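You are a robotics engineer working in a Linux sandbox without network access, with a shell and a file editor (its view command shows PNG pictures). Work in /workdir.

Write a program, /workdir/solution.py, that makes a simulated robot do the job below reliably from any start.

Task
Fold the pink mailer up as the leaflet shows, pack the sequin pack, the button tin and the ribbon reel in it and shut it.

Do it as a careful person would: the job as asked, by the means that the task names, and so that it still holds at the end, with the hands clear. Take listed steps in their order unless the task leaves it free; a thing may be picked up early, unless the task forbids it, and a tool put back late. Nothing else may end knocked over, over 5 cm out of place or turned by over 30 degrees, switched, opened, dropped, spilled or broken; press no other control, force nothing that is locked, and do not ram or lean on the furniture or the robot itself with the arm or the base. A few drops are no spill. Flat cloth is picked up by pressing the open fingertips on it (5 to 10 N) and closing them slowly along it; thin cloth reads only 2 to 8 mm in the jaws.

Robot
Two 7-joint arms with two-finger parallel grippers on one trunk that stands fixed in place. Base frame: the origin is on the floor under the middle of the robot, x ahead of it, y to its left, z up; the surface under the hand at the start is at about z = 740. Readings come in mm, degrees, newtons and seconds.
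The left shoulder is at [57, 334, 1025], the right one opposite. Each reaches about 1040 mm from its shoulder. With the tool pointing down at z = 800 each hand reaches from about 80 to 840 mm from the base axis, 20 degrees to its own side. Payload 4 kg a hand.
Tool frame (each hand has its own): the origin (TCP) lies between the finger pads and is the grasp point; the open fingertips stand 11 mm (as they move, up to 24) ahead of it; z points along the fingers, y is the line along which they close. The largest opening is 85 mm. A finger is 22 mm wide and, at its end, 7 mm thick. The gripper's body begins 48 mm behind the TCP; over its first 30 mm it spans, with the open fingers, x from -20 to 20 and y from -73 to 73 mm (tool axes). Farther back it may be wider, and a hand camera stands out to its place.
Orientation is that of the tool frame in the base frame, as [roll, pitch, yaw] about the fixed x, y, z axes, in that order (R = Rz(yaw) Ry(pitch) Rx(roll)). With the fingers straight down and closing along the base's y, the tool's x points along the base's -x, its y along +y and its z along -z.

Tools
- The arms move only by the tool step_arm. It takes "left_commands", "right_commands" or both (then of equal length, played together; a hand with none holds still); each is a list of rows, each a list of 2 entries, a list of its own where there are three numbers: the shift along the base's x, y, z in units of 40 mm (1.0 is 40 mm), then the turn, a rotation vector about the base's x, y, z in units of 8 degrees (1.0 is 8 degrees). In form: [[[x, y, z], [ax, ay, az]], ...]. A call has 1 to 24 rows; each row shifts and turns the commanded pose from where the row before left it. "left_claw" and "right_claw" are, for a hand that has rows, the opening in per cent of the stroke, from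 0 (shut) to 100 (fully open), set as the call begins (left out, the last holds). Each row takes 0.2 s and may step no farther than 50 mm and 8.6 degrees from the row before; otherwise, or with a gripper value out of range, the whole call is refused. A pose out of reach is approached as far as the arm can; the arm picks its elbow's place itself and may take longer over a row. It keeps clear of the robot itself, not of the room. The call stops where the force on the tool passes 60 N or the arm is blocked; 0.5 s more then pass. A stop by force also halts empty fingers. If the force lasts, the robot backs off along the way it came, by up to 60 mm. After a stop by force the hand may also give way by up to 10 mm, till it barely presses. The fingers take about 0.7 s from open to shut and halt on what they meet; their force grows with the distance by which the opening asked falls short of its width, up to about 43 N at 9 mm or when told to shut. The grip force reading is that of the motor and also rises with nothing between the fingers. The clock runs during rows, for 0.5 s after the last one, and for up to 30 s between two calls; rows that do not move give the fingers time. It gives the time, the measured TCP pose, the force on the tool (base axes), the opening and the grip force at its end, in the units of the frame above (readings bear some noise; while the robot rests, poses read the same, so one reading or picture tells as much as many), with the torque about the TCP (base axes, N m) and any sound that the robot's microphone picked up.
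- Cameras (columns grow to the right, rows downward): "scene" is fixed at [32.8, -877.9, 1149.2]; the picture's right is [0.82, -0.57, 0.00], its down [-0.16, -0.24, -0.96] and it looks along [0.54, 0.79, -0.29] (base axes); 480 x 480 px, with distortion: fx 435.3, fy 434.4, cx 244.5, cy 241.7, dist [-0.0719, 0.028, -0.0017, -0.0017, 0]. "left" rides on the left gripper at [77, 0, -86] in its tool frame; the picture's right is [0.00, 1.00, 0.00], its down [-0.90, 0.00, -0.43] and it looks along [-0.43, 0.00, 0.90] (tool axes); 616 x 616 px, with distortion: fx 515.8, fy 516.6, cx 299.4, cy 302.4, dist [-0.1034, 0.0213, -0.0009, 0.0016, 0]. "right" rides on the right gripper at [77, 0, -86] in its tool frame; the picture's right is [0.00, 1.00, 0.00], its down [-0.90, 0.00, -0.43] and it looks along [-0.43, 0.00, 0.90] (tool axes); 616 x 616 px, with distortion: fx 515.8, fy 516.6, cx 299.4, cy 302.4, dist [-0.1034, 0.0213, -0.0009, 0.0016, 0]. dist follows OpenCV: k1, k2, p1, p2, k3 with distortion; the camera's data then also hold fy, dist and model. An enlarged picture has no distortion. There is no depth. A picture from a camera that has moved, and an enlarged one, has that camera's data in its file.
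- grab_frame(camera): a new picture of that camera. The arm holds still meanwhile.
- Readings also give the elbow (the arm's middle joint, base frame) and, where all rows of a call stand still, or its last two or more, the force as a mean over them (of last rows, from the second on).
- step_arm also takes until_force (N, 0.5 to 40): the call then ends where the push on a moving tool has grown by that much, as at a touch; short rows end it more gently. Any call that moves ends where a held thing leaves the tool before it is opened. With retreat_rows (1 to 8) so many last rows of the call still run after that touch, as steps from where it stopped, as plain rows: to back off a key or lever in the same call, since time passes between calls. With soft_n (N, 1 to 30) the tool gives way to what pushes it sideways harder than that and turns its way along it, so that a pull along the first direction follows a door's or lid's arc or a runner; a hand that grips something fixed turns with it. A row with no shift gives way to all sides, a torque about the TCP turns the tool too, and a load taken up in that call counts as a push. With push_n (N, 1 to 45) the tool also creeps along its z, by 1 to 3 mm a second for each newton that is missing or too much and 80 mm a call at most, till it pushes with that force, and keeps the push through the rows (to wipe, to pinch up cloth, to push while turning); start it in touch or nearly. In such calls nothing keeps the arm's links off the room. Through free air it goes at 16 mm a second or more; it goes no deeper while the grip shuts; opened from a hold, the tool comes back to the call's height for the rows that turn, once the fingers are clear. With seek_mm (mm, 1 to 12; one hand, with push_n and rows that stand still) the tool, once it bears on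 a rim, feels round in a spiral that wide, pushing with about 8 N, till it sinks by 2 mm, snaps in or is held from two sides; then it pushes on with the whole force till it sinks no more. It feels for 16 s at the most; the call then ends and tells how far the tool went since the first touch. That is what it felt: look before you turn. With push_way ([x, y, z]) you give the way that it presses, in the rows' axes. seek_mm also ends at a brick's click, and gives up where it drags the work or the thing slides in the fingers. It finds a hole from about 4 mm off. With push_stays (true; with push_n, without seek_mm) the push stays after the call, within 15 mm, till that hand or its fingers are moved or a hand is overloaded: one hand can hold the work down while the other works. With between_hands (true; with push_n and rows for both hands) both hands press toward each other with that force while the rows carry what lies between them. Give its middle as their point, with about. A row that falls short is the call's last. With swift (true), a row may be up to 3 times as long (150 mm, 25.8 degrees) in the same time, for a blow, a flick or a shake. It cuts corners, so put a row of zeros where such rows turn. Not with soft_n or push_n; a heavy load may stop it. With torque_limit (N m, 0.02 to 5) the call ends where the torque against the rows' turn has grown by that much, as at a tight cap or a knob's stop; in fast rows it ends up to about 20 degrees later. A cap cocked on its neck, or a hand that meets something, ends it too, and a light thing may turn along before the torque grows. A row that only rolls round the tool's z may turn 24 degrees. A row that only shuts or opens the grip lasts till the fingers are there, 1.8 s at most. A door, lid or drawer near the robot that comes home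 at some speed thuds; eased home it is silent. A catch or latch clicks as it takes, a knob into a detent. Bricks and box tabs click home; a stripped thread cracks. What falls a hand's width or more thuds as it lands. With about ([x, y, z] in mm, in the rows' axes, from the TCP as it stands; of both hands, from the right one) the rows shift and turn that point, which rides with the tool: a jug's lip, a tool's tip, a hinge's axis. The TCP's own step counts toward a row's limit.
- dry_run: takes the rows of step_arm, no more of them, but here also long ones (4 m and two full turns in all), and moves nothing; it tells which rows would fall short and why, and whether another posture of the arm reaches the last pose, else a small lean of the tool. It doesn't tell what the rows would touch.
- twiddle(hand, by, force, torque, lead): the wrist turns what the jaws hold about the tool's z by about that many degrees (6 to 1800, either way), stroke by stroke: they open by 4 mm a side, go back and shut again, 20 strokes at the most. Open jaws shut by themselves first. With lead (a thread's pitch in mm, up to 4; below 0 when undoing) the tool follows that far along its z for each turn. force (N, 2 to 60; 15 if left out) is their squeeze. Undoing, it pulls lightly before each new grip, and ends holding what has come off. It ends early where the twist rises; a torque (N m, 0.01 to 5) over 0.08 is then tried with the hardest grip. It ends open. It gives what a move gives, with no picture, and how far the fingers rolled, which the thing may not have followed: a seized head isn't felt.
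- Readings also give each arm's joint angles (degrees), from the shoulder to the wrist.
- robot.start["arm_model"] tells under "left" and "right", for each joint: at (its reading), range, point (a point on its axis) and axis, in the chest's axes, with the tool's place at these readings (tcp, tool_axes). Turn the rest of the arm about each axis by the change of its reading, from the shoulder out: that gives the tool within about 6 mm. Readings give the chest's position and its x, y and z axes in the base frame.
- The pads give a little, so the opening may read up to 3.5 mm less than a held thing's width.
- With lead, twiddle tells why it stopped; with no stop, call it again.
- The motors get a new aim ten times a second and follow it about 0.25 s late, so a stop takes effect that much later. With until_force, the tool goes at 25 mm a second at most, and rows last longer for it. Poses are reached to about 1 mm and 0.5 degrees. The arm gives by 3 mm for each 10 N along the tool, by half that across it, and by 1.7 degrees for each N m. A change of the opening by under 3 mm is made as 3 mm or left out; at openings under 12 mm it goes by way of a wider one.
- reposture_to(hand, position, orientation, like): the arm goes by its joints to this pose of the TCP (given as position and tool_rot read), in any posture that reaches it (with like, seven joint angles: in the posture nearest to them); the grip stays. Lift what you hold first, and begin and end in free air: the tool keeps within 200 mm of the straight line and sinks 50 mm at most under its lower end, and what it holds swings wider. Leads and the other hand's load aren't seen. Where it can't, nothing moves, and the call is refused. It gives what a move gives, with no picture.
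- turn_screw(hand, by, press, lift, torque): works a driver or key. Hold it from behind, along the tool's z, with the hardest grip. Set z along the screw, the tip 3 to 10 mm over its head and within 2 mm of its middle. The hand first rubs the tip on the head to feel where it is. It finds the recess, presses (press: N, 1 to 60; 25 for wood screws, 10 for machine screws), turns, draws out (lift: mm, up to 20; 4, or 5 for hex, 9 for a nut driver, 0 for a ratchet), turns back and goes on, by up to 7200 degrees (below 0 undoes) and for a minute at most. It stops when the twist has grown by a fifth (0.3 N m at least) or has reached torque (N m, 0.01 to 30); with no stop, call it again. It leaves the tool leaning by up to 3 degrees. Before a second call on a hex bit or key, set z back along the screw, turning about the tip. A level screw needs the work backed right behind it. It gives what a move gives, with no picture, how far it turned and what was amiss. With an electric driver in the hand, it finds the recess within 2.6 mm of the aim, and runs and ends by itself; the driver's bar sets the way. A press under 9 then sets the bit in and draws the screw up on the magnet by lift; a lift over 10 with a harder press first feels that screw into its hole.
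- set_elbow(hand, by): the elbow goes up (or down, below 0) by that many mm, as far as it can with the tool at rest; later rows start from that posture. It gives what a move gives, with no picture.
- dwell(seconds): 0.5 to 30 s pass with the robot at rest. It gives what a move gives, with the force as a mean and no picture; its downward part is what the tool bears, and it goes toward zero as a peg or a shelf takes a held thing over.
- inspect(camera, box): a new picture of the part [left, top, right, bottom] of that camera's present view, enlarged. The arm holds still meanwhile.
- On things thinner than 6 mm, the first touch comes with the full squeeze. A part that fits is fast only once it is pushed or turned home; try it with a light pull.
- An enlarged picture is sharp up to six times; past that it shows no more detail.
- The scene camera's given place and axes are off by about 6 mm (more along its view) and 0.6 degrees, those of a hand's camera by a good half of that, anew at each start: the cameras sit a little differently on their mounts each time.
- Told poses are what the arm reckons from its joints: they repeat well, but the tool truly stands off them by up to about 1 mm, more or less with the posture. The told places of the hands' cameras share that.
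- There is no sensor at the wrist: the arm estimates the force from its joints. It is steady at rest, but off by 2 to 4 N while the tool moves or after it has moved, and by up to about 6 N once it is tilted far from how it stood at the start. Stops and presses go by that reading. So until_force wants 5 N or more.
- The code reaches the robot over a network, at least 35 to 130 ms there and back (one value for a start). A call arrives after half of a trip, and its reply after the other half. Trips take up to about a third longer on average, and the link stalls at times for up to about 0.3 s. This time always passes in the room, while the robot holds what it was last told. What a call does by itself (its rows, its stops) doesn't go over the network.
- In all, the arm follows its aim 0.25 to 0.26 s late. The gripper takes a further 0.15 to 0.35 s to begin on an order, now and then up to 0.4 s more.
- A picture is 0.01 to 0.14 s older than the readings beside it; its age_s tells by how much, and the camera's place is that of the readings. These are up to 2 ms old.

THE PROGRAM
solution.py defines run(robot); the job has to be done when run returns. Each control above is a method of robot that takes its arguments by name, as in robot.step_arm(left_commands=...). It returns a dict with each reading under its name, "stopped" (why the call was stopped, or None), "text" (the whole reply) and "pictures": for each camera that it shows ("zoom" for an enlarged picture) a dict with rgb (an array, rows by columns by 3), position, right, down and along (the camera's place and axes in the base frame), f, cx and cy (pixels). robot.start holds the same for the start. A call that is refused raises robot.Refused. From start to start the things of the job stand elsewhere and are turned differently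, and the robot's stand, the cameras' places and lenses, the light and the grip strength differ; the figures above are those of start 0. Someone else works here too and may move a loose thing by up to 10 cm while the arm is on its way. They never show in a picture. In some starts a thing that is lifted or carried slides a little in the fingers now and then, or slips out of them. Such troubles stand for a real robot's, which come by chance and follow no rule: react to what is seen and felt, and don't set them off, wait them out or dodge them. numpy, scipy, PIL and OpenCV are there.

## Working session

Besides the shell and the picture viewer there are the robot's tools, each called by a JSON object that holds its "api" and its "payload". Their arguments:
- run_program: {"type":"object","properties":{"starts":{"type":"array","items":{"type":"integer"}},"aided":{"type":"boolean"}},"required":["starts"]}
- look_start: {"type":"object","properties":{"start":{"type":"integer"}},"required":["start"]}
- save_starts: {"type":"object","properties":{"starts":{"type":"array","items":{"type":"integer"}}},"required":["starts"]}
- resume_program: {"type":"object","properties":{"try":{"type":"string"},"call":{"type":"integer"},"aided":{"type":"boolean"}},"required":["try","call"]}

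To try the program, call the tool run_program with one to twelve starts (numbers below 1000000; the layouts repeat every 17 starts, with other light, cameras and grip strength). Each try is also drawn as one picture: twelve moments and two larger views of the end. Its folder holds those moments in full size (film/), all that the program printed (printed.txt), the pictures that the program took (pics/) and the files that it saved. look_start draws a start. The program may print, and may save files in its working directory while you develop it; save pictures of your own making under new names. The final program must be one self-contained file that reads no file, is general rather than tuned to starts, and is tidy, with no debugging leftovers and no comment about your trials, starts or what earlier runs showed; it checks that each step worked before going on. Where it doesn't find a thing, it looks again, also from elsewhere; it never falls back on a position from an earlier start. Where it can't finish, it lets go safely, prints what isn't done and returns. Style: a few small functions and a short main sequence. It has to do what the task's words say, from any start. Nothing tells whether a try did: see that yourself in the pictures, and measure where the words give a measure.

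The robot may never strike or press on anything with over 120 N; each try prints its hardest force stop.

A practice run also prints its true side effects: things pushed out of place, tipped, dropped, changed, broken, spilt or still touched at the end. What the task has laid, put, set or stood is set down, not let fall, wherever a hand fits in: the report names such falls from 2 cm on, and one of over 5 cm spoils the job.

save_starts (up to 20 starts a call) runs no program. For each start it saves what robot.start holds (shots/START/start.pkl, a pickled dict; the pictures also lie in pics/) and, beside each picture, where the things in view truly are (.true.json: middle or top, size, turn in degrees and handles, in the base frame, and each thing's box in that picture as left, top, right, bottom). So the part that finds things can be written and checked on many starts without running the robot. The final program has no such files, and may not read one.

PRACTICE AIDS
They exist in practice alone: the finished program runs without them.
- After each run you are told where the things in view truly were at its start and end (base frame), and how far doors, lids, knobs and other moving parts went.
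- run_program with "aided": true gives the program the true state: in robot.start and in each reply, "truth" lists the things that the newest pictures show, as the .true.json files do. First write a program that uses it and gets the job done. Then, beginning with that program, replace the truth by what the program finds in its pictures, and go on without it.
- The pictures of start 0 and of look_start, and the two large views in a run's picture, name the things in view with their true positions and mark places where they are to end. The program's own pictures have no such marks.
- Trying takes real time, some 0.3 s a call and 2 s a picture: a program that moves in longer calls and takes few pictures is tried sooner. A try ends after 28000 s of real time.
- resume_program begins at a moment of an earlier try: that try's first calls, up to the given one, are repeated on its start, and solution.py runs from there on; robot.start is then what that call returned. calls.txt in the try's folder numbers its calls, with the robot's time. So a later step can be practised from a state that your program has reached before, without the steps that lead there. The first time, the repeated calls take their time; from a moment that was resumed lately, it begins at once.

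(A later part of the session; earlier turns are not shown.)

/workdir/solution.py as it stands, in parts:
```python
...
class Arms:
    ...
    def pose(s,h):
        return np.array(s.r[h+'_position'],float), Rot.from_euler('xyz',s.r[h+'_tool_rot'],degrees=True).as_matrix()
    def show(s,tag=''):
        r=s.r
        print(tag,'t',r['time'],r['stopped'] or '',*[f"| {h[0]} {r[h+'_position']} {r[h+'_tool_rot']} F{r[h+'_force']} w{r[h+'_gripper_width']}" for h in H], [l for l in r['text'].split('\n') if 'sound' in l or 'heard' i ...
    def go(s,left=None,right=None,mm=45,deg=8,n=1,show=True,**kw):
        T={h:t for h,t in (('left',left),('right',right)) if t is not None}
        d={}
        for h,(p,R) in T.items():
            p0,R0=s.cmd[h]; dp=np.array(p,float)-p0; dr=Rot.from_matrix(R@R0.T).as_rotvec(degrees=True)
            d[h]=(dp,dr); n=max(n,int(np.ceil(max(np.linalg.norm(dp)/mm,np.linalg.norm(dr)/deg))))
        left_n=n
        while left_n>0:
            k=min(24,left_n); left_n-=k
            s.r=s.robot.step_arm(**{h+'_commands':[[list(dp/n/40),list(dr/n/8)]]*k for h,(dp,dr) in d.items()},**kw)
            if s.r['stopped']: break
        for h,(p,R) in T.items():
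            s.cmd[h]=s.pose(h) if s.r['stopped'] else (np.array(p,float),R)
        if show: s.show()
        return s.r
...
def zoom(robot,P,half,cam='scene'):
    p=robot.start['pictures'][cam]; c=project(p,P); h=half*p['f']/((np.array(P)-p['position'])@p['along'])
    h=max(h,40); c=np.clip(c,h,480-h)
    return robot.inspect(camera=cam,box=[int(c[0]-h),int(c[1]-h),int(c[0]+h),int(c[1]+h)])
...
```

View /workdir/dev/a.png

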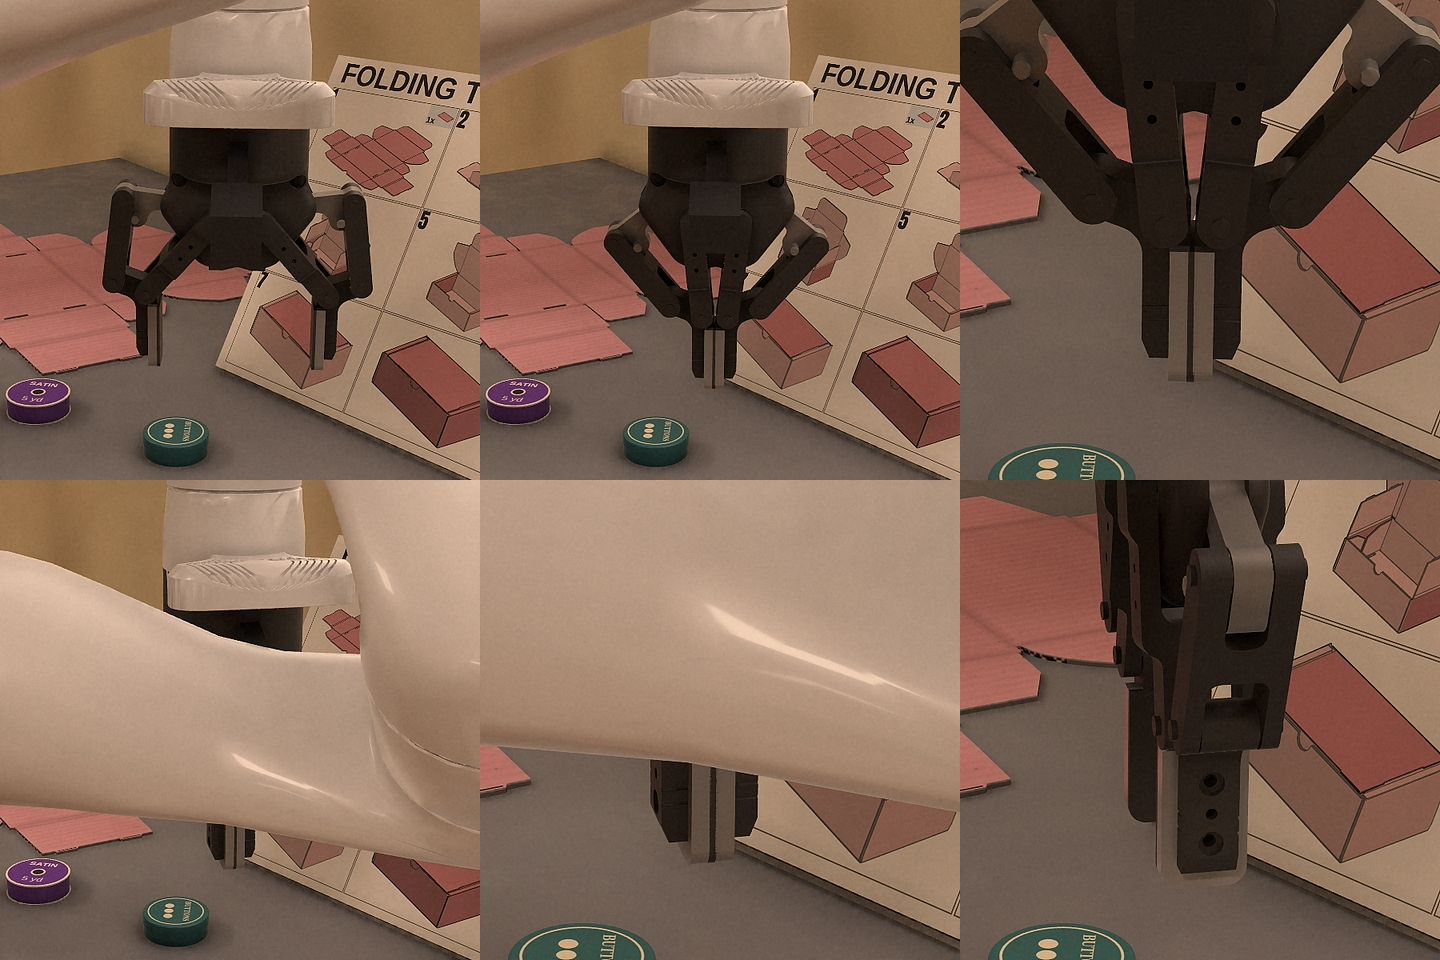

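```bash
cd /workdir; cat > dev/lib0.py <<'EOF'
import numpy as np, cv2, pickle
from scipy.spatial.transform import Rotation as Rot
H=('left','right')
LOG=open('log.txt','w')
def log(*a):
    print(*a,file=LOG); LOG.flush()
def Rz(a): return Rot.from_euler('z',a,degrees=True).as_matrix()
def Ry(a): return Rot.from_euler('y',a,degrees=True).as_matrix()
def Rx(a): return Rot.from_euler('x',a,degrees=True).as_matrix()
def unit(v): v=np.array(v,float); return v/np.linalg.norm(v)
def tool(z,x):
    z=unit(z); x=unit(np.array(x,float)-z*(z@np.array(x,float))); return np.stack([x,np.cross(z,x),z],1)
def reach(w): return 11+np.sqrt(57.5**2-(w/2-5.7)**2)-44
def sc(a): return np.sin(np.radians(a)),np.cos(np.radians(a))
SHORT={'left wall top':'Lt','left inner wall':'Li','left outer wall':'Lo','right wall top':'Rt','right inner wall':'Ri','right outer wall':'Ro','front wall':'F','back wall':'B','lid':'lid','tuck flap':'tuck','left lid wing':'Lw','right lid wing':'Rw','left front ear':'Lfe','right front ear':'Rfe','left back ear':'Lbe','right back ear':'Rbe'}
class Arms:
    """poses: (tip point, R) in the mailer frame"""
    def __init__(s,robot):
        s.robot=robot; s.r=robot.start; s.truth={}; s.take(s.r)
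        s.cmd={h:s.pose(h) for h in H}; s.o=np.zeros(3); s.R=np.eye(3); s.n=0
    def take(s,r):
        if 'left_position' in r: s.r=r
        s.fresh={t['name']:t for t in r.get('truth',[])}; s.truth.update(s.fresh); return r
    def frame(s):
        m=s.truth['pink mailer']; s.o=np.array([m['centre'][0],m['centre'][1],740.]); s.R=Rz(m['yaw'])
    def pose(s,h):
        return np.array(s.r[h+'_position'],float), Rot.from_euler('xyz',s.r[h+'_tool_rot'],degrees=True).as_matrix()
    def tip(s,h):
        p,R=s.pose(h); return s.R.T@(p+24.2*R[:,2]-s.o)
    def angles(s):
        m=s.fresh.get('pink mailer'); t=''
        if m: t=f"M{np.round(s.R.T@(m['centre']-s.o)).astype(int)} {m['yaw']:.0f}/{m['tilt']} "
        return t+' '.join(f"{v}={s.fresh['pink mailer '+k]['now']:.0f}" for k,v in SHORT.items() if 'pink mailer '+k in s.fresh and abs(s.fresh['pink mailer '+k]['now'])>0.5)
    def show(s,tag=''):
        r=s.r
        ex=[l[:150] for l in r['text'].split('\n') if not l.startswith(('left_','right_','time','chest','left joints','right joints','stopped in row'))]
        log(tag,f"t{r['time']}",(r['stopped'] or '')[:70],*[f"|{h[0]} {np.round(s.tip(h),1)} F{np.round(s.R.T@r[h+'_force'],1)}" for h in H],s.angles(),*ex)
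    def joints(s):
        log('   q',*[np.round(s.r[h+'_joint angles']).astype(int) for h in H],[s.r[h+'_gripper_width'] for h in H])
    def world(s,t):
        R=s.R@t[1]; return s.o+s.R@np.array(t[0],float)-24.2*R[:,2],R
    def path(s,left=None,right=None,mm=45,deg=8,n=1,tag='',**kw):
        T={h:[s.world(x) for x in t] for h,t in (('left',left),('right',right)) if t is not None}
        K=max(map(len,T.values())); rows={h:[] for h in T}; cur={h:s.cmd[h] for h in T}
        for k in range(K):
            d={}; m=n
            for h in T:
                p,R=T[h][min(k,len(T[h])-1)]; dp=p-cur[h][0]; dr=Rot.from_matrix(R@cur[h][1].T).as_rotvec(degrees=True)
                d[h]=dp,dr; cur[h]=p,R; m=max(m,int(np.ceil(max(np.linalg.norm(dp)/mm,np.linalg.norm(dr)/deg))))
            for h,(dp,dr) in d.items(): rows[h]+=[[list(dp/m/40),list(dr/m/8)]]*m
        N=len(rows[h])
        for i in range(0,N,24):
            s.take(s.robot.step_arm(**{h+'_commands':rows[h][i:i+24] for h in T},**kw))
            bad=s.r['stopped'] or 'out of reach' in s.r['text']
            if bad: break
        for h in T: s.cmd[h]=s.pose(h) if bad else cur[h]
        s.show(tag); return s.r
    def go(s,left=None,right=None,**kw):
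        return s.path(left and [left],right and [right],**kw)
    def post(s,h,t,like):
        p,R=s.world(t)
        s.take(s.robot.reposture_to(hand=h,position=list(p),orientation=list(Rot.from_matrix(R).as_euler('xyz',degrees=True)),like=like)); s.cmd[h]=p,R; s.show('post'); s.joints()
    def zoom(s,P=(0,0,30),half=200,tag='zoom'):
        P=s.o+s.R@np.array(P,float)
        p=s.robot.start['pictures']['scene'] if 'scene' in s.robot.start.get('pictures',{}) else SCENE
        c=project(p,P); h=half*p['f']/((P-p['position'])@p['along'])
        h=max(h,40); c=np.clip(c,h,480-h)
        s.take(s.robot.inspect(camera='scene',box=[int(c[0]-h),int(c[1]-h),int(c[0]+h),int(c[1]+h)])); log(tag,s.angles())
    def snap(s,h):
        r=s.take(s.robot.grab_frame(camera=h)); log('snap',h,s.angles()); return r['pictures'][h]
def project(p,P):
    P=np.asarray(P,float); q=P-p['position']
    z=q@p['along']; x=q@p['right']/z; y=q@p['down']/z
    if 'dist' in p:
        k1,k2,p1,p2,k3=p['dist']; r2=x*x+y*y; g=1+k1*r2+k2*r2*r2
        x,y=x*g+2*p1*x*y+p2*(r2+2*x*x), y*g+p1*(r2+2*y*y)+2*p2*x*y
    return np.stack([p['f']*x+p['cx'],p.get('fy',p['f'])*y+p['cy']],-1)
EOF
cat > dev/sheet.py <<'EOF'
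import sys,glob,cv2,numpy as np
# sheet.py run [cols] [size] [pattern] [slice]
run=sorted(glob.glob('runs/*'))[-1] if sys.argv[1]=='last' else glob.glob('runs/'+sys.argv[1]+'*')[0]
cols=int(sys.argv[2]) if len(sys.argv)>2 else 3; size=int(sys.argv[3]) if len(sys.argv)>3 else 480
pat=sys.argv[4] if len(sys.argv)>4 else 'pics/*.png'
fs=[f for f in sorted(glob.glob(run+'/'+pat)) if 'pics/000_' not in f]
if len(sys.argv)>5: fs=eval('fs['+sys.argv[5]+']') if ':' in sys.argv[5] else [fs[int(i)] for i in sys.argv[5].split(',')]
ims=[]
for f in fs:
    im=cv2.imread(f); im=cv2.resize(im,(size,size),interpolation=cv2.INTER_AREA)
    im=(255*(im/255.)**0.75).astype(np.uint8)
    cv2.putText(im,f.split('/')[-1][:-4],(4,14),0,0.5,(0,255,255),1); ims.append(im)
while len(ims)%cols: ims.append(np.zeros_like(ims[0]))
cv2.imwrite('dev/a.png',np.vstack([np.hstack(ims[i:i+cols]) for i in range(0,len(ims),cols)]))
print(run,len(fs))
EOF
cat dev/lib0.py > solution.py; cat >> solution.py <<'EOF'
def run(robot):
    A=Arms(robot); A.frame(); log(A.o)
    RL=tool([0.35,0,-1],[0,-1,0]); RR=tool([0,0,-1],[0,-1,0])
    A.go(left=([-60,30,60],RL),right=([60,-135,60],RR),left_claw=0,right_claw=0); A.joints()
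    A.go(left=([-60,30,10],RL),right=([60,-138,6],RR))
    A.go(left=([-60,30,-1],RL),mm=5)
    A.go(right=([60,-138,-3],RR),mm=2,until_force=5)
    z0=A.tip('right')[2]
    A.go(right=([60,-138,z0+0.7],RR))
    A.go(right=([60,-125,z0+0.7],RR),mm=2,until_force=6)
    y0=A.tip('right')[1]; A.zoom()
    L=-(y0+11)-59-1.0; log('L',L)
    def arc(a):
        s,c=sc(a); return ([60,-59-L*c-11-1.5*s,z0+0.7+max(L*s-0.0*a,0)*(1 if a<30 else 1)-np.interp(a,[0,15,45,90],[0,0,10,15])],RR)
    for a in (3,6,10,20,30,45,60,75,90):
        A.go(right=arc(a),mm=5,tag=f'a{a}')
    A.zoom()
    p=A.tip('right')
    for d in (5,10,20,30,40,50,70):
        A.go(right=(p+[0,-d,0],RR),mm=10,tag=f'back{d}')
    A.zoom()
    for k in range(3):
        A.take(robot.dwell(seconds=10)); A.show('dwell')
    A.zoom()
EOF
```

```text
(no output)
```

{"api": "run_program", "payload": {"starts": [15], "aided": true}}

```text
start 15: the program ran to its end; ended at 55 s after 29 calls; force stops 0; side effects: trim mailer is still touched; picture: runs/004_start15/film.png
truly, at the start (base frame, mm): pink mailer middle [530.0, -3.0, 741.0], turned -94.0 degrees; sequin pack middle [460.0, 423.0, 748.0], turned 19.0 degrees; pink mailer inside top [534.0, -4.0, 743.0], turned -94.0 degrees; button tin middle [371.0, -319.0, 748.0], turned 6.0 degrees; ribbon reel middle [487.0, -328.0, 748.0], turned 5.0 degrees; pink mailer left inner wall middle [544.0, 195.0, 741.0], turned to 0.0 degrees (shut 90.0, open 0.0); pink mailer left wall top middle [542.0, 161.0, 741.0], turned to 0.0 degrees (shut 90.0, open 0.0); pink mailer left outer wall middle [539.0, 126.0, 741.0], turned to -0.0 degrees (shut 90.0, open 0.0); pink mailer left front ear middle [450.0, 124.0, 741.0], turned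 to -0.0 degrees (shut 90.0, open 0.0); pink mailer left back ear middle [627.0, 111.0, 741.0], turned to 0.0 degrees (shut 90.0, open 0.0); pink mailer right inner wall middle [516.0, -202.0, 741.0], turned to 0.0 degrees (shut 90.0, open 0.0); pink mailer front wall middle [440.0, 3.0, 741.0], turned to 0.0 degrees (shut 90.0, open 0.0); pink mailer right wall top middle [518.0, -168.0, 741.0], turned to 0.0 degrees (shut 90.0, open 0.0); pink mailer right outer wall middle [521.0, -133.0, 741.0], turned to -0.0 degrees (shut 90.0, open 0.0); pink mailer left lid wing middle [717.0, 94.0, 741.0], turned to 0.0 degrees (shut 90.0, open 0.0); pink mailer right front ear middle [432.0, -118.0, 741.0], turned to -0.0 degrees (shut 90.0, open 0.0)
truly, at the end (base frame, mm): pink mailer middle [537.0, -4.0, 741.0], turned -91.0 degrees; sequin pack middle [460.0, 423.0, 748.0], turned 19.0 degrees; pink mailer inside top [541.0, -4.0, 743.0], turned -91.0 degrees; button tin middle [371.0, -319.0, 748.0], turned 6.0 degrees; ribbon reel middle [487.0, -328.0, 748.0], turned 5.0 degrees; pink mailer left outer wall middle [540.0, 126.0, 741.0], turned to 0.0 degrees (shut 90.0, open 0.0); pink mailer left back ear middle [629.0, 115.0, 742.0], turned to 0.0 degrees (shut 90.0, open 0.0); pink mailer back wall middle [628.0, -6.0, 741.0], turned to 0.0 degrees (shut 90.0, open 0.0); pink mailer front wall middle [447.0, -2.0, 742.0], turned to 0.2 degrees (shut 90.0, open 0.0); pink mailer left wall top middle [541.0, 161.0, 742.0], turned to -0.0 degrees (shut 90.0, open 0.0); pink mailer right front ear middle [445.0, -123.0, 742.0], turned to 0.0 degrees (shut 90.0, open 0.0); pink mailer left front ear middle [451.0, 119.0, 742.0], turned to 0.0 degrees (shut 90.0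, open 0.0); pink mailer left inner wall middle [542.0, 195.0, 742.0], turned to -0.0 degrees (shut 90.0, open 0.0); pink mailer left lid wing middle [720.0, 102.0, 742.0], turned to 0.0 degrees (shut 90.0, open 0.0); pink mailer lid middle [716.0, -8.0, 741.0], turned to -0.0 degrees (shut 90.0, open 0.0); pink mailer right outer wall middle [534.0, -134.0, 741.0], turned to 0.0 degrees (shut 90.0, open 0.0)
truly, parts that move: pink mailer left inner wall turns from 90 (shut) to 0 (open) degrees: 0 at the start, 0 to 0 on the way, -0 at the end; pink mailer left wall top turns from 90 (shut) to 0 (open) degrees: 0 at the start, 0 to 0 on the way, -0 at the end; pink mailer left outer wall turns from 90 (shut) to 0 (open) degrees: -0 at the start, -0 to -0 on the way, 0 at the end; pink mailer left front ear turns from 90 (shut) to 0 (open) degrees: -0 at the start, -0 to -0 on the way, 0 at the end; pink mailer left back ear turns from 90 (shut) to 0 (open) degrees: 0 at the start, 0 to 0 on the way, 0 at the end; pink mailer right inner wall turns from 90 (shut) to 0 (open) degrees: 0 at the start, 0 to 0 on the way, 0 at the end; pink mailer front wall turns from 90 (shut) to 0 (open) degrees: 0 at the start, 0 to 0.2 on the way, 0.2 at the end; pink mailer right wall top turns from 90 (shut) to 0 (open) degrees: 0 at the start, 0 to 0 on the way, -0 at the end
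```

```bash
cd /workdir; cat runs/$(ls runs | tail -1)/log.txt; python3 dev/sheet.py last 2 600
```

```text
[530.  -3. 740.]
 t2.3  |l [-60.   30.4  59.8] F[ 0.   0.  -0.7] |r [  59.8 -135.5   60. ] F[-0.9 -0.1 -0.1] M[0 0 1] -94/0 
   q [ -6  54 -45  84  23  47 147] [  8  44 -50 106  43  51  97] [0.0, 0.0]
 t3.3  |l [-59.4  29.6  10.6] F[ 0.5 -0.8 -0.1] |r [  60.2 -138.4    5.9] F[-1.5  0.7 -0.5] M[0 0 1] -94/0 
 t4.4  |l [-59.9  30.2   3.2] F[-1.9 -2.7  8.4] |r [  60.3 -138.6    6.5] F[-1.3  0.5 -0.7] M[0 0 1] -94/0 
 t6.2 stopped in row 5 (right hand): the force on the tool changed by as muc |l [-59.9  30.3   3.9] F[ 0.2 -0.2  1.9] |r [ 5.970e+01 -1.385e+02 -1.000e-01] F[-0.4  0.3  0.4] M[0 0 1] -94/0 
 t6.9  |l [-59.9  30.3   4. ] F[0.2 0.  1.7] |r [  60.5 -137.7    0.7] F[-0.1 -0.  -0.3] M[0 0 1] -94/0 
 t8.9  |l [-60.1  30.5   3.9] F[-0.1  0.9  1.6] |r [  59.9 -124.     0.8] F[-1.4 -1.1  0.4] M[1 6 1] -92/0 
zoom M[1 6 1] -92/0 
L 52.959611621781775
a3 t9.7  |l [-59.9  30.4   4. ] F[-0.1  0.9  1.3] |r [  59.9 -122.5    3. ] F[-1.5 -0.1 -1.1] M[1 7 1] -91/0 
a6 t10.4  |l [-59.9  30.4   3.9] F[0.2 0.8 1.5] |r [  60.4 -122.3    5.6] F[-0.2 -0.8 -2. ] M[1 7 1] -91/0 
a10 t11.2  |l [-59.9  30.4   3.9] F[0.3 0.8 1.5] |r [  60.3 -121.1   10.2] F[ 0.2  0.9 -1.8] M[1 7 1] -91/0 
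a20 t12.1  |l [-59.9  30.4   3.9] F[0.1 0.8 1.4] |r [  60.3 -119.4   16.5] F[ 0.8 -0.  -0.7] M[1 7 1] -91/0 
a30 t13.1  |l [-59.9  30.4   3.9] F[0.3 0.7 1.4] |r [  60.2 -116.4   22. ] F[ 0.8  0.4 -0.6] M[1 7 1] -91/0 
a45 t14.2  |l [-59.9  30.4   3.9] F[0.4 0.5 1.4] |r [  59.9 -107.9   28.2] F[-0.5  1.2 -0.7] M[1 7 1] -91/0 
a60 t15.3  |l [-59.9  30.4   3.9] F[0.3 0.6 1.4] |r [ 59.5 -96.6  34.5] F[-0.9  1.8 -0.1] M[1 7 1] -91/0 
a75 t16.5  |l [-59.9  30.4   3.9] F[0.2 0.7 1.3] |r [ 59.8 -84.2  38.1] F[-0.7  1.7  0.5] M[1 7 1] -91/0 
a90 t17.6  |l [-59.9  30.4   4. ] F[0.2 0.5 1.4] |r [ 60.2 -70.4  37.9] F[0.1 1.3 0.9] M[1 7 1] -91/0 
zoom M[1 7 1] -91/0 
back5 t18.4  |l [-59.9  30.4   4. ] F[0.2 0.5 1.4] |r [ 61.  -74.8  36.8] F[-0.7  2.   0.5] M[1 7 1] -91/0 
back10 t19.1  |l [-59.9  30.4   4. ] F[0.4 0.7 1.1] |r [ 60.1 -80.1  37.4] F[-0.9  1.  -0.4] M[1 7 1] -91/0 
back20 t20.1  |l [-59.9  30.4   3.9] F[0.1 0.6 1.4] |r [ 60.2 -89.9  37.5] F[-1.8  0.8  0.3] M[1 7 1] -91/0 
back30 t20.8  |l [-59.9  30.4   4. ] F[0.5 0.6 1.2] |r [ 60.7 -99.7  37.2] F[-1.  -0.5 -1. ] M[1 7 1] -91/0 
back40 t21.8  |l [-59.9  30.4   3.9] F[0.3 0.6 1.2] |r [  60.5 -110.2   37.6] F[-1.1 -0.1 -0.5] M[1 7 1] -91/0 
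back50 t22.7  |l [-59.9  30.4   3.9] F[0.3 0.6 1.3] |r [  60.2 -119.5   37.4] F[ 0.2  0.  -1.6] M[1 7 1] -91/0 
back70 t23.7  |l [-59.9  30.4   3.9] F[0.3 0.6 1.6] |r [  60.8 -139.6   37.5] F[ 0.2  1.1 -0.3] M[1 7 1] -91/0 
zoom M[1 7 1] -91/0 
dwell t34.3  |l [-59.9  30.4   3.9] F[0.4 0.6 1.3] |r [  60.6 -139.8   37.2] F[ 0.   1.  -0.3] M[1 7 1] -91/0 
dwell t44.8  |l [-59.9  30.3   3.9] F[0.4 0.4 1.4] |r [  60.6 -139.8   37.2] F[ 0.1  1.  -0.3] M[1 7 1] -91/0 
dwell t55.4  |l [-59.9  30.3   3.9] F[0.3 0.5 1.3] |r [  60.6 -139.8   37.2] F[ 0.1  1.1 -0.3] M[1 7 1] -91/0 
zoom M[1 7 1] -91/0 
runs/004_start15 4
```

View /workdir/dev/a.png

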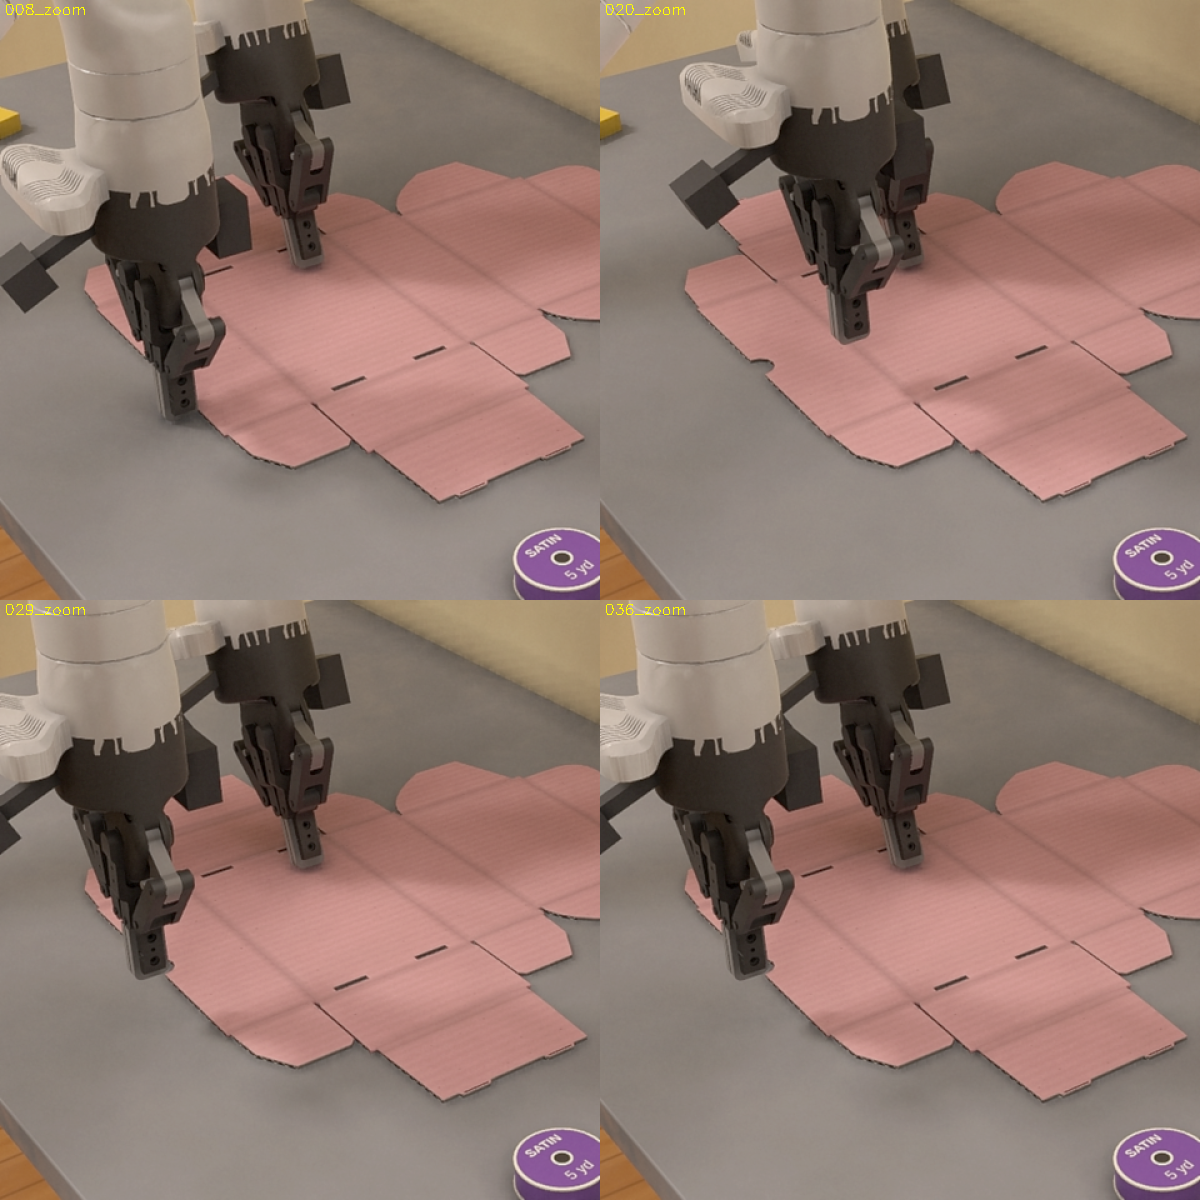

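```bash
cd /workdir; cat dev/lib0.py > solution.py; cat >> solution.py <<'EOF'
np.set_printoptions(suppress=True)
def run(robot):
    A=Arms(robot); A.frame(); log(A.o)
    RL=tool([0.45,-0.2,-1],[0,-1,0]); RR=tool([-0.0,0,-1],[0,-1,0])
    X=35
    A.go(left=([0,20,60],RL),right=([X,-135,60],RR),left_claw=0,right_claw=0); A.joints()
    A.go(left=([0,20,10],RL),right=([X,-138,6],RR))
    A.go(right=([X,-138,-3],RR),mm=2,until_force=5)
    z0=A.tip('right')[2]
    A.go(left=([0,20,-3],RL),right=([X,-138,z0+0.7],RR),mm=5)
    for y in (-133,-132,-131,-130,-129): A.go(right=([X,y,z0+0.7],RR),mm=2)
    A.zoom()
    L=59.5
    def arc(a):
        s,c=sc(a); return ([X,-59-L*c-11-1.5*s,z0+0.7+L*s-np.interp(a,[0,15,45,90],[0,0,10,15])],RR)
    for a in (3,6,10,20,30,45,60,75,90):
        A.go(right=arc(a),mm=5,tag=f'a{a}')
    A.zoom()
    p=A.tip('right')
    for d in (5,10,20,30,40,50,70):
        A.go(right=(p+[0,-d,0],RR),mm=10,tag=f'back{d}')
    for k in range(2):
        A.take(robot.dwell(seconds=10)); A.show('dwell')
    A.zoom()
EOF
```

```text
(no output)
```

{"api": "run_program", "payload": {"starts": [15], "aided": true}}

```text
start 15: the program ran to its end; ended at 47 s after 30 calls; force stops 0; side effects: trim mailer is still touched; picture: runs/005_start15/film.png
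truly, at the start (base frame, mm): pink mailer middle [530.0, -3.0, 741.0], turned -94.0 degrees; sequin pack middle [460.0, 423.0, 748.0], turned 19.0 degrees; pink mailer inside top [534.0, -4.0, 743.0], turned -94.0 degrees; button tin middle [371.0, -319.0, 748.0], turned 6.0 degrees; ribbon reel middle [487.0, -328.0, 748.0], turned 5.0 degrees; pink mailer left inner wall middle [544.0, 195.0, 741.0], turned to 0.0 degrees (shut 90.0, open 0.0); pink mailer left wall top middle [542.0, 161.0, 741.0], turned to 0.0 degrees (shut 90.0, open 0.0); pink mailer left outer wall middle [539.0, 126.0, 741.0], turned to -0.0 degrees (shut 90.0, open 0.0); pink mailer left front ear middle [450.0, 124.0, 741.0], turned to -0.0 degrees (shut 90.0, open 0.0); pink mailer left back ear middle [627.0, 111.0, 741.0], turned to 0.0 degrees (shut 90.0, open 0.0); pink mailer right inner wall middle [516.0, -202.0, 741.0], turned to 0.0 degrees (shut 90.0, open 0.0); pink mailer front wall middle [440.0, 3.0, 741.0], turned to 0.0 degrees (shut 90.0, open 0.0); pink mailer right wall top middle [518.0, -168.0, 741.0], turned to 0.0 degrees (shut 90.0, open 0.0); pink mailer right outer wall middle [521.0, -133.0, 741.0], turned to -0.0 degrees (shut 90.0, open 0.0); pink mailer left lid wing middle [717.0, 94.0, 741.0], turned to 0.0 degrees (shut 90.0, open 0.0); pink mailer right front ear middle [432.0, -118.0, 741.0], turned to -0.0 degrees (shut 90.0, open 0.0)
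truly, at the end (base frame, mm): pink mailer middle [532.0, -4.0, 741.0], turned -94.0 degrees; sequin pack middle [460.0, 423.0, 748.0], turned 19.0 degrees; pink mailer inside top [536.0, -5.0, 743.0], turned -94.0 degrees; button tin middle [371.0, -319.0, 748.0], turned 6.0 degrees; ribbon reel middle [487.0, -328.0, 748.0], turned 5.0 degrees; pink mailer back wall middle [622.0, -11.0, 742.0], turned to 0.0 degrees (shut 90.0, open 0.0); pink mailer front wall middle [442.0, 2.0, 742.0], turned to 0.8 degrees (shut 90.0, open 0.0); pink mailer right front ear middle [434.0, -119.0, 742.0], turned to -0.0 degrees (shut 90.0, open 0.0); pink mailer left outer wall middle [541.0, 125.0, 742.0], turned to 0.0 degrees (shut 90.0, open 0.0); pink mailer left back ear middle [629.0, 110.0, 742.0], turned to 0.0 degrees (shut 90.0, open 0.0); pink mailer right outer wall middle [523.0, -134.0, 741.0], turned to 0.0 degrees (shut 90.0, open 0.0); pink mailer right back ear middle [612.0, -131.0, 742.0], turned to 0.0 degrees (shut 90.0, open 0.0); pink mailer lid middle [711.0, -17.0, 742.0], turned to -0.0 degrees (shut 90.0, open 0.0); pink mailer left wall top middle [543.0, 160.0, 742.0], turned to -0.0 degrees (shut 90.0, open 0.0); pink mailer left front ear middle [451.0, 123.0, 742.0], turned to -0.0 degrees (shut 90.0, open 0.0); pink mailer right wall top middle [520.0, -169.0, 742.0], turned to -0.0 degrees (shut 90.0, open 0.0)
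truly, parts that move: pink mailer left inner wall turns from 90 (shut) to 0 (open) degrees: 0 at the start, 0 to 0 on the way, 0 at the end; pink mailer left wall top turns from 90 (shut) to 0 (open) degrees: 0 at the start, 0 to 0 on the way, -0 at the end; pink mailer left outer wall turns from 90 (shut) to 0 (open) degrees: -0 at the start, -0 to -0 on the way, 0 at the end; pink mailer left front ear turns from 90 (shut) to 0 (open) degrees: -0 at the start, -0 to -0 on the way, -0 at the end; pink mailer left back ear turns from 90 (shut) to 0 (open) degrees: 0 at the start, 0 to 0 on the way, 0 at the end; pink mailer right inner wall turns from 90 (shut) to 0 (open) degrees: 0 at the start, 0 to 0 on the way, 0 at the end; pink mailer front wall turns from 90 (shut) to 0 (open) degrees: 0 at the start, 0 to 3.2 on the way, 0.8 at the end; pink mailer right wall top turns from 90 (shut) to 0 (open) degrees: 0 at the start, 0 to 0 on the way, -0 at the end
```

```bash
cd /workdir; cat runs/$(ls runs | tail -1)/log.txt; python3 dev/sheet.py last 3 480
```

```text
[530.  -3. 740.]
 t2.3  |l [-0.3 19.9 60.2] F[ 0.1  0.3 -0.9] |r [  34.6 -135.9   59.7] F[-1.3  0.1 -0.1] M[0 0 1] -94/0 
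   q [ -1  62 -48  70  17  60 151] [ 12  46 -49 102  43  52  96] [0.0, 0.0]
 t3.4  |l [ 0.1 19.9 10.1] F[ 0.8 -0.5 -0.4] |r [  35.6 -138.8    5.8] F[-1.2  1.2 -0.6] M[0 0 1] -94/0 
 t5.2 stopped in row 5 (right hand): the force on the tool changed by as muc |l [-0.1 19.8 10.2] F[ 0.9  0.2 -0.4] |r [  35.5 -137.8   -0.3] F[-2.2  1.8  0. ] M[0 0 1] -94/0 
 t6.3  |l [ 0.  20.3  4.8] F[-2.9 -4.  13.5] |r [  34.9 -139.    -0.1] F[-2.5  1.8 -0.2] M[1 0 1] -94/0 
 t7.5  |l [ 0.1 20.3  4.8] F[-3.1 -3.9 13.5] |r [  34.4 -133.9    0.4] F[-2.1  1.4 -1.1] M[1 0 1] -94/0 
 t8.2  |l [ 0.1 20.3  4.8] F[-3.  -3.9 13.4] |r [  34.1 -132.9    0.7] F[-2.1  1.  -1.4] M[1 0 1] -94/0 
 t9.0  |l [ 0.1 20.4  4.8] F[-3.  -3.9 13.4] |r [  34.8 -132.     0.6] F[-2.1  0.8 -0.8] M[1 0 1] -94/0 
 t9.7  |l [ 0.3 20.8  4.8] F[-2.5 -3.2 12.9] |r [  34.9 -131.6    0.6] F[-1.2 -1.3 -0.6] M[1 1 1] -94/0 
 t10.5  |l [ 0.6 21.6  5. ] F[-1.9 -2.1 12.6] |r [  35.2 -130.8    0.6] F[-1.2 -2.3  0. ] M[1 1 1] -94/0 
zoom M[1 1 1] -94/0 
a3 t11.3  |l [ 0.6 21.7  5. ] F[-1.7 -2.2 12.5] |r [  34.9 -130.9    2.2] F[-0.8 -1.1 -1.4] M[1 1 1] -94/0 F=1
a6 t12.0  |l [ 0.7 21.8  5. ] F[-1.8 -2.1 12.5] |r [  34.6 -130.6    5.8] F[-0.2 -1.8 -1.7] M[1 2 1] -94/0 F=3
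a10 t12.8  |l [ 0.7 21.8  5. ] F[-1.5 -2.  12.5] |r [  34.9 -129.1   11.1] F[-0.6  0.9 -0.7] M[1 2 1] -94/0 F=1
a20 t13.7  |l [ 0.7 21.8  5. ] F[-1.5 -1.8 12.4] |r [  34.4 -127.3   18.6] F[ 0.1  0.9 -1.1] M[1 2 1] -94/0 F=1
a30 t14.6  |l [ 0.7 21.8  5. ] F[-1.7 -2.2 12.5] |r [  35.  -123.    25.2] F[ 0.1  0.9 -0.5] M[1 2 1] -94/0 F=1
a45 t15.8  |l [ 0.7 21.8  5. ] F[-1.7 -2.  12.4] |r [  34.9 -114.1   32.3] F[-0.7  2.  -1.9] M[1 2 1] -94/0 F=1
a60 t16.9  |l [ 0.8 21.8  5. ] F[-1.5 -1.8 12.5] |r [  34.7 -102.    40.5] F[-2.1  0.8 -0.2] M[1 2 1] -94/0 F=1
a75 t18.1  |l [ 0.8 21.8  5. ] F[-1.7 -2.  12.5] |r [ 35.  -87.7  44.2] F[-1.2  1.9 -0.9] M[1 2 1] -94/0 F=1
a90 t19.6  |l [ 0.8 21.9  5. ] F[-1.8 -2.  12.5] |r [ 35.  -72.6  44.6] F[-1.5 -0.3 -0.6] M[1 2 1] -94/0 F=1
zoom M[1 2 1] -94/0 F=1
back5 t20.4  |l [ 0.8 21.9  5. ] F[-1.5 -1.9 12.4] |r [ 34.8 -78.5  44.1] F[-0.4  0.4  0.7] M[1 2 1] -94/0 F=1
back10 t21.1  |l [ 0.8 21.9  5. ] F[-1.5 -1.9 12.5] |r [ 35.1 -83.6  43.8] F[-1.   0.5 -0.4] M[1 2 1] -94/0 F=1
back20 t22.0  |l [ 0.8 21.9  5. ] F[-1.3 -1.7 12.1] |r [ 35.  -93.5  44.4] F[-1.5  0.1 -0.2] M[1 2 1] -94/0 F=1
back30 t22.8  |l [ 0.8 21.9  5. ] F[-1.4 -1.9 12.4] |r [  35.  -103.7   44.7] F[-0.9  1.  -1.6] M[1 2 1] -94/0 F=1
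back40 t23.7  |l [ 0.8 21.9  5. ] F[-1.4 -1.9 12.3] |r [  35.4 -113.4   44. ] F[-0.1  1.2 -0.2] M[1 2 1] -94/0 F=1
back50 t24.7  |l [ 0.8 21.9  5. ] F[-1.4 -1.8 12.4] |r [  35.2 -123.7   44.5] F[ 0.5 -0.5 -0.2] M[1 2 1] -94/0 F=1
back70 t25.8  |l [ 0.8 21.9  5. ] F[-1.4 -1.7 12.3] |r [  35.2 -144.    44.3] F[0.3 1.8 0.6] M[1 2 1] -94/0 F=1
dwell t36.4  |l [ 0.9 22.1  5. ] F[-1.3 -1.6 12.4] |r [  35.3 -143.8   44.2] F[0.2 1.9 0.5] M[1 2 1] -94/0 F=1
dwell t46.9  |l [ 1.  22.1  5. ] F[-1.2 -1.5 12.1] |r [  35.3 -143.8   44.2] F[0.2 1.9 0.5] M[1 2 1] -94/0 F=1
zoom M[1 2 1] -94/0 F=1
runs/005_start15 3
```

View /workdir/dev/a.png

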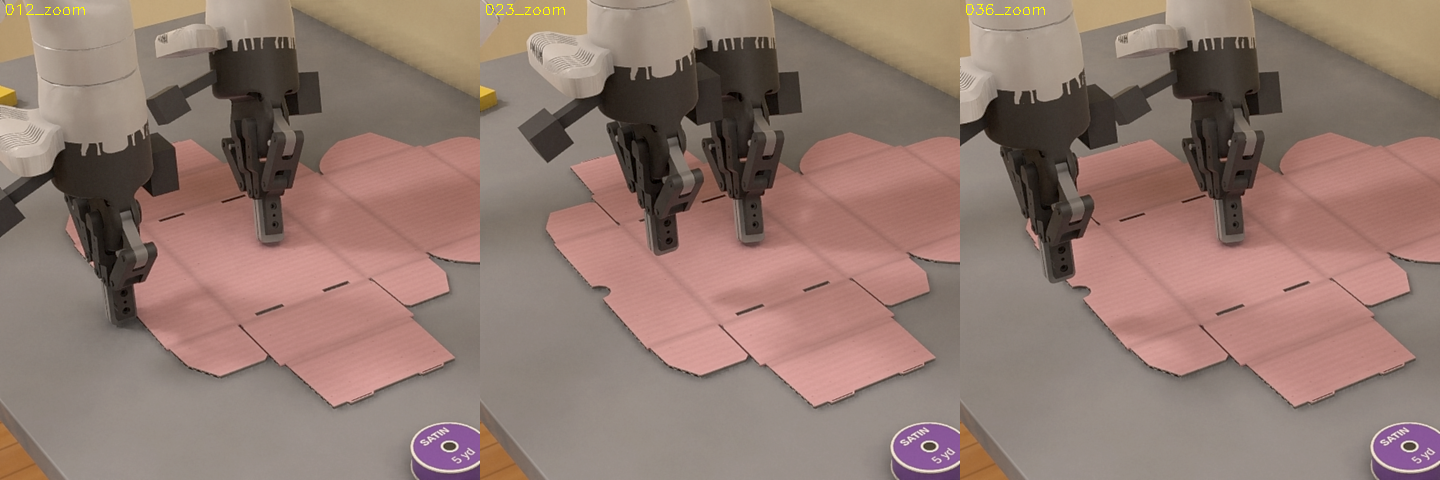

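```bash
cd /workdir; cat dev/lib0.py > solution.py; cat >> solution.py <<'EOF'
np.set_printoptions(suppress=True)
def run(robot):
    A=Arms(robot); A.frame(); log(A.o)
    RL=tool([0.45,-0.2,-1],[0,-1,0]); RR=tool([-0.0,0,-1],[0,-1,0])
    X=25
    A.go(left=([10,20,60],RL),right=([X,-135,60],RR),left_claw=0,right_claw=0)
    A.go(left=([10,20,10],RL),right=([X,-138,6],RR))
    A.go(left=([10,20,-8],RL),right=([X,-136,0.5],RR),mm=5)
    for y in (-131,-128,-125): A.go(right=([X,y,0.5],RR),mm=2)
    def arc(a):
        s,c=sc(a); L=np.interp(a,[0,15,45],[55,55,60]); return ([X,-59-L*c-11-1.5*s,0.5+60*s-np.interp(a,[0,15,45,90],[0,0,10,15])],RR)
    for a in (3,6,10,20,30,45,60,75,90):
        A.go(right=arc(a),mm=5,tag=f'a{a}')
    A.zoom()
    p=A.tip('right')
    for d in (5,10,20,30,50,70):
        A.go(right=(p+[0,-d,0],RR),mm=10,tag=f'back{d}')
    for k in range(2):
        A.take(robot.dwell(seconds=10)); A.show('dwell')
    A.zoom()
EOF
sed -i 's/\*\[f"|{h\[0\]} {np.round(s.tip(h),1)} F{np.round(s.R.T@r\[h+._force.\],1)}" for h in H\]/*[f"|{h[0]} {fmt(s.tip(h),1)} F {fmt(s.R.T@r[h+chr(95)+'"'force'"'],0)}" for h in H]/' dev/lib0.py solution.py
sed -i 's/^def unit(v)/def fmt(v,d=0): return ",".join(f"{x:.{d}f}" for x in v)\ndef unit(v)/' dev/lib0.py solution.py; grep -n "fmt" solution.py
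```

```text
10:def fmt(v,d=0): return ",".join(f"{x:.{d}f}" for x in v)
38:        log(tag,f"t{r['time']}",(r['stopped'] or '')[:70],*[f"|{h[0]} {fmt(s.tip(h),1)} F {fmt(s.R.T@r[h+chr(95)+'force'],0)}" for h in H],s.angles(),*ex)
```

{"api": "run_program", "payload": {"starts": [15], "aided": true}}

```text
start 15: the program ran to its end; ended at 43 s after 25 calls; force stops 0; side effects: trim mailer is still touched; picture: runs/006_start15/film.png
truly, at the start (base frame, mm): pink mailer middle [530.0, -3.0, 741.0], turned -94.0 degrees; sequin pack middle [460.0, 423.0, 748.0], turned 19.0 degrees; pink mailer inside top [534.0, -4.0, 743.0], turned -94.0 degrees; button tin middle [371.0, -319.0, 748.0], turned 6.0 degrees; ribbon reel middle [487.0, -328.0, 748.0], turned 5.0 degrees; pink mailer left inner wall middle [544.0, 195.0, 741.0], turned to 0.0 degrees (shut 90.0, open 0.0); pink mailer left wall top middle [542.0, 161.0, 741.0], turned to 0.0 degrees (shut 90.0, open 0.0); pink mailer left outer wall middle [539.0, 126.0, 741.0], turned to -0.0 degrees (shut 90.0, open 0.0); pink mailer left front ear middle [450.0, 124.0, 741.0], turned to -0.0 degrees (shut 90.0, open 0.0); pink mailer left back ear middle [627.0, 111.0, 741.0], turned to 0.0 degrees (shut 90.0, open 0.0); pink mailer right inner wall middle [516.0, -202.0, 741.0], turned to 0.0 degrees (shut 90.0, open 0.0); pink mailer front wall middle [440.0, 3.0, 741.0], turned to 0.0 degrees (shut 90.0, open 0.0); pink mailer right wall top middle [518.0, -168.0, 741.0], turned to 0.0 degrees (shut 90.0, open 0.0); pink mailer right outer wall middle [521.0, -133.0, 741.0], turned to -0.0 degrees (shut 90.0, open 0.0); pink mailer left lid wing middle [717.0, 94.0, 741.0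], turned to 0.0 degrees (shut 90.0, open 0.0); pink mailer right front ear middle [432.0, -118.0, 741.0], turned to -0.0 degrees (shut 90.0, open 0.0)
truly, at the end (base frame, mm): pink mailer middle [533.0, -4.0, 741.0], turned -94.0 degrees; sequin pack middle [460.0, 423.0, 748.0], turned 19.0 degrees; pink mailer inside top [537.0, -4.0, 743.0], turned -94.0 degrees; button tin middle [371.0, -319.0, 748.0], turned 6.0 degrees; ribbon reel middle [487.0, -328.0, 748.0], turned 5.0 degrees; pink mailer back wall middle [624.0, -10.0, 741.0], turned to 0.0 degrees (shut 90.0, open 0.0); pink mailer front wall middle [443.0, 2.0, 741.0], turned to -0.0 degrees (shut 90.0, open 0.0); pink mailer right front ear middle [436.0, -119.0, 742.0], turned to 0.0 degrees (shut 90.0, open 0.0); pink mailer right outer wall middle [524.0, -134.0, 742.0], turned to 0.1 degrees (shut 90.0, open 0.0); pink mailer left outer wall middle [542.0, 126.0, 742.0], turned to 0.3 degrees (shut 90.0, open 0.0); pink mailer right back ear middle [614.0, -131.0, 742.0], turned to 0.0 degrees (shut 90.0, open 0.0); pink mailer left back ear middle [631.0, 111.0, 742.0], turned to 0.0 degrees (shut 90.0, open 0.0); pink mailer lid middle [712.0, -16.0, 742.0], turned to -0.0 degrees (shut 90.0, open 0.0); pink mailer left front ear middle [453.0, 123.0, 742.0], turned to 0.0 degrees (shut 90.0, open 0.0); pink mailer right wall top middle [522.0, -169.0, 742.0], turned to -0.0 degrees (shut 90.0, open 0.0); pink mailer left wall top middle [545.0, 160.0, 742.0], turned to -0.0 degrees (shut 90.0, open 0.0)
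truly, parts that move: pink mailer left inner wall turns from 90 (shut) to 0 (open) degrees: 0 at the start, 0 to 0 on the way, 0 at the end; pink mailer left wall top turns from 90 (shut) to 0 (open) degrees: 0 at the start, 0 to 0 on the way, -0 at the end; pink mailer left outer wall turns from 90 (shut) to 0 (open) degrees: -0 at the start, -0 to 0.3 on the way, 0.3 at the end; pink mailer left front ear turns from 90 (shut) to 0 (open) degrees: -0 at the start, -0 to -0 on the way, 0 at the end; pink mailer left back ear turns from 90 (shut) to 0 (open) degrees: 0 at the start, 0 to 0 on the way, 0 at the end; pink mailer right inner wall turns from 90 (shut) to 0 (open) degrees: 0 at the start, 0 to 0 on the way, 0 at the end; pink mailer front wall turns from 90 (shut) to 0 (open) degrees: 0 at the start, 0 to 7.6 on the way, -0 at the end; pink mailer right wall top turns from 90 (shut) to 0 (open) degrees: 0 at the start, 0 to 0 on the way, -0 at the end
```

```bash
cd /workdir; cat runs/$(ls runs | tail -1)/log.txt; python3 dev/sheet.py last 3 480
```

```text
[530.  -3. 740.]
 t2.3  |l 10.6,20.2,60.2 F -0,1,-1 |r 25.2,-135.5,59.6 F 0,0,0 M[0 0 1] -94/0 
 t3.2  |l 10.3,19.4,10.2 F 0,-0,-0 |r 24.7,-138.9,6.1 F -2,0,-0 M[0 0 1] -94/0 
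 t4.6  |l 10.8,20.6,4.6 F -4,-6,19 |r 24.8,-136.8,0.5 F -3,1,0 M[0 0 1] -94/0 
 t5.7  |l 10.9,20.6,4.6 F -4,-6,20 |r 24.6,-132.5,0.5 F -0,-1,1 M[0 0 1] -94/0 
 t6.7  |l 10.9,21.7,4.4 F -3,-4,20 |r 24.9,-131.4,0.6 F -1,-4,1 M[1 1 1] -94/0 
 t7.6  |l 11.1,23.2,4.7 F -2,-3,18 |r 24.8,-129.3,0.4 F -0,-6,-0 M[1 3 1] -94/0 
a3 t8.3  |l 11.1,23.4,4.7 F -2,-2,18 |r 25.0,-129.1,2.4 F -0,-6,-2 M[1 3 1] -94/0 F=2
a6 t9.1  |l 11.1,23.4,4.7 F -2,-2,18 |r 25.2,-129.0,5.0 F 0,-5,-3 M[1 3 1] -94/0 F=4
a10 t9.8  |l 11.1,23.5,4.7 F -2,-2,18 |r 24.5,-128.4,9.6 F -0,-5,-3 M[1 3 1] -94/0 F=8
a20 t10.8  |l 11.1,23.6,4.7 F -1,-2,18 |r 25.0,-123.1,19.1 F 0,1,-3 M[1 3 1] -94/0 
a30 t11.7  |l 11.1,23.6,4.7 F -1,-2,18 |r 24.8,-120.8,25.8 F -1,0,-2 M[1 3 1] -94/0 
a45 t12.9  |l 11.1,23.6,4.7 F -1,-2,18 |r 24.6,-114.1,32.9 F -1,0,-2 M[1 3 1] -94/0 
a60 t14.0  |l 11.1,23.6,4.7 F -1,-2,18 |r 24.8,-101.5,41.6 F -1,1,-1 M[1 3 1] -94/0 
a75 t15.2  |l 11.1,23.6,4.7 F -1,-2,18 |r 24.8,-87.3,45.3 F -1,1,-0 M[1 3 1] -94/0 
a90 t16.5  |l 11.1,23.6,4.7 F -2,-2,18 |r 24.9,-71.8,45.8 F -0,2,0 M[1 3 1] -94/0 
zoom M[1 3 1] -94/0 
back5 t17.3  |l 11.1,23.6,4.7 F -1,-2,18 |r 25.1,-76.8,46.1 F 0,2,1 M[1 3 1] -94/0 
back10 t18.0  |l 11.1,23.6,4.7 F -1,-2,18 |r 24.4,-82.0,45.8 F -0,3,-0 M[1 3 1] -94/0 
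back20 t19.0  |l 11.1,23.6,4.7 F -2,-2,18 |r 25.0,-92.1,46.0 F -0,2,0 M[1 3 1] -94/0 
back30 t19.9  |l 11.1,23.6,4.7 F -1,-2,18 |r 24.3,-101.9,45.6 F -0,2,0 M[1 3 1] -94/0 
back50 t20.9  |l 11.1,23.6,4.7 F -1,-2,18 |r 25.1,-122.7,46.0 F -0,-0,-1 M[1 3 1] -94/0 
back70 t21.9  |l 11.1,23.6,4.7 F -1,-2,18 |r 25.4,-142.1,46.0 F -1,-0,-0 M[1 3 1] -94/0 
dwell t32.5  |l 11.2,23.6,4.7 F -1,-2,18 |r 25.5,-142.1,45.8 F -0,-0,-0 M[1 3 1] -94/0 
dwell t43.0  |l 11.2,23.6,4.7 F -1,-2,18 |r 25.5,-142.1,45.8 F -1,-0,-0 M[1 3 1] -94/0 
zoom M[1 3 1] -94/0 
runs/006_start15 2
```

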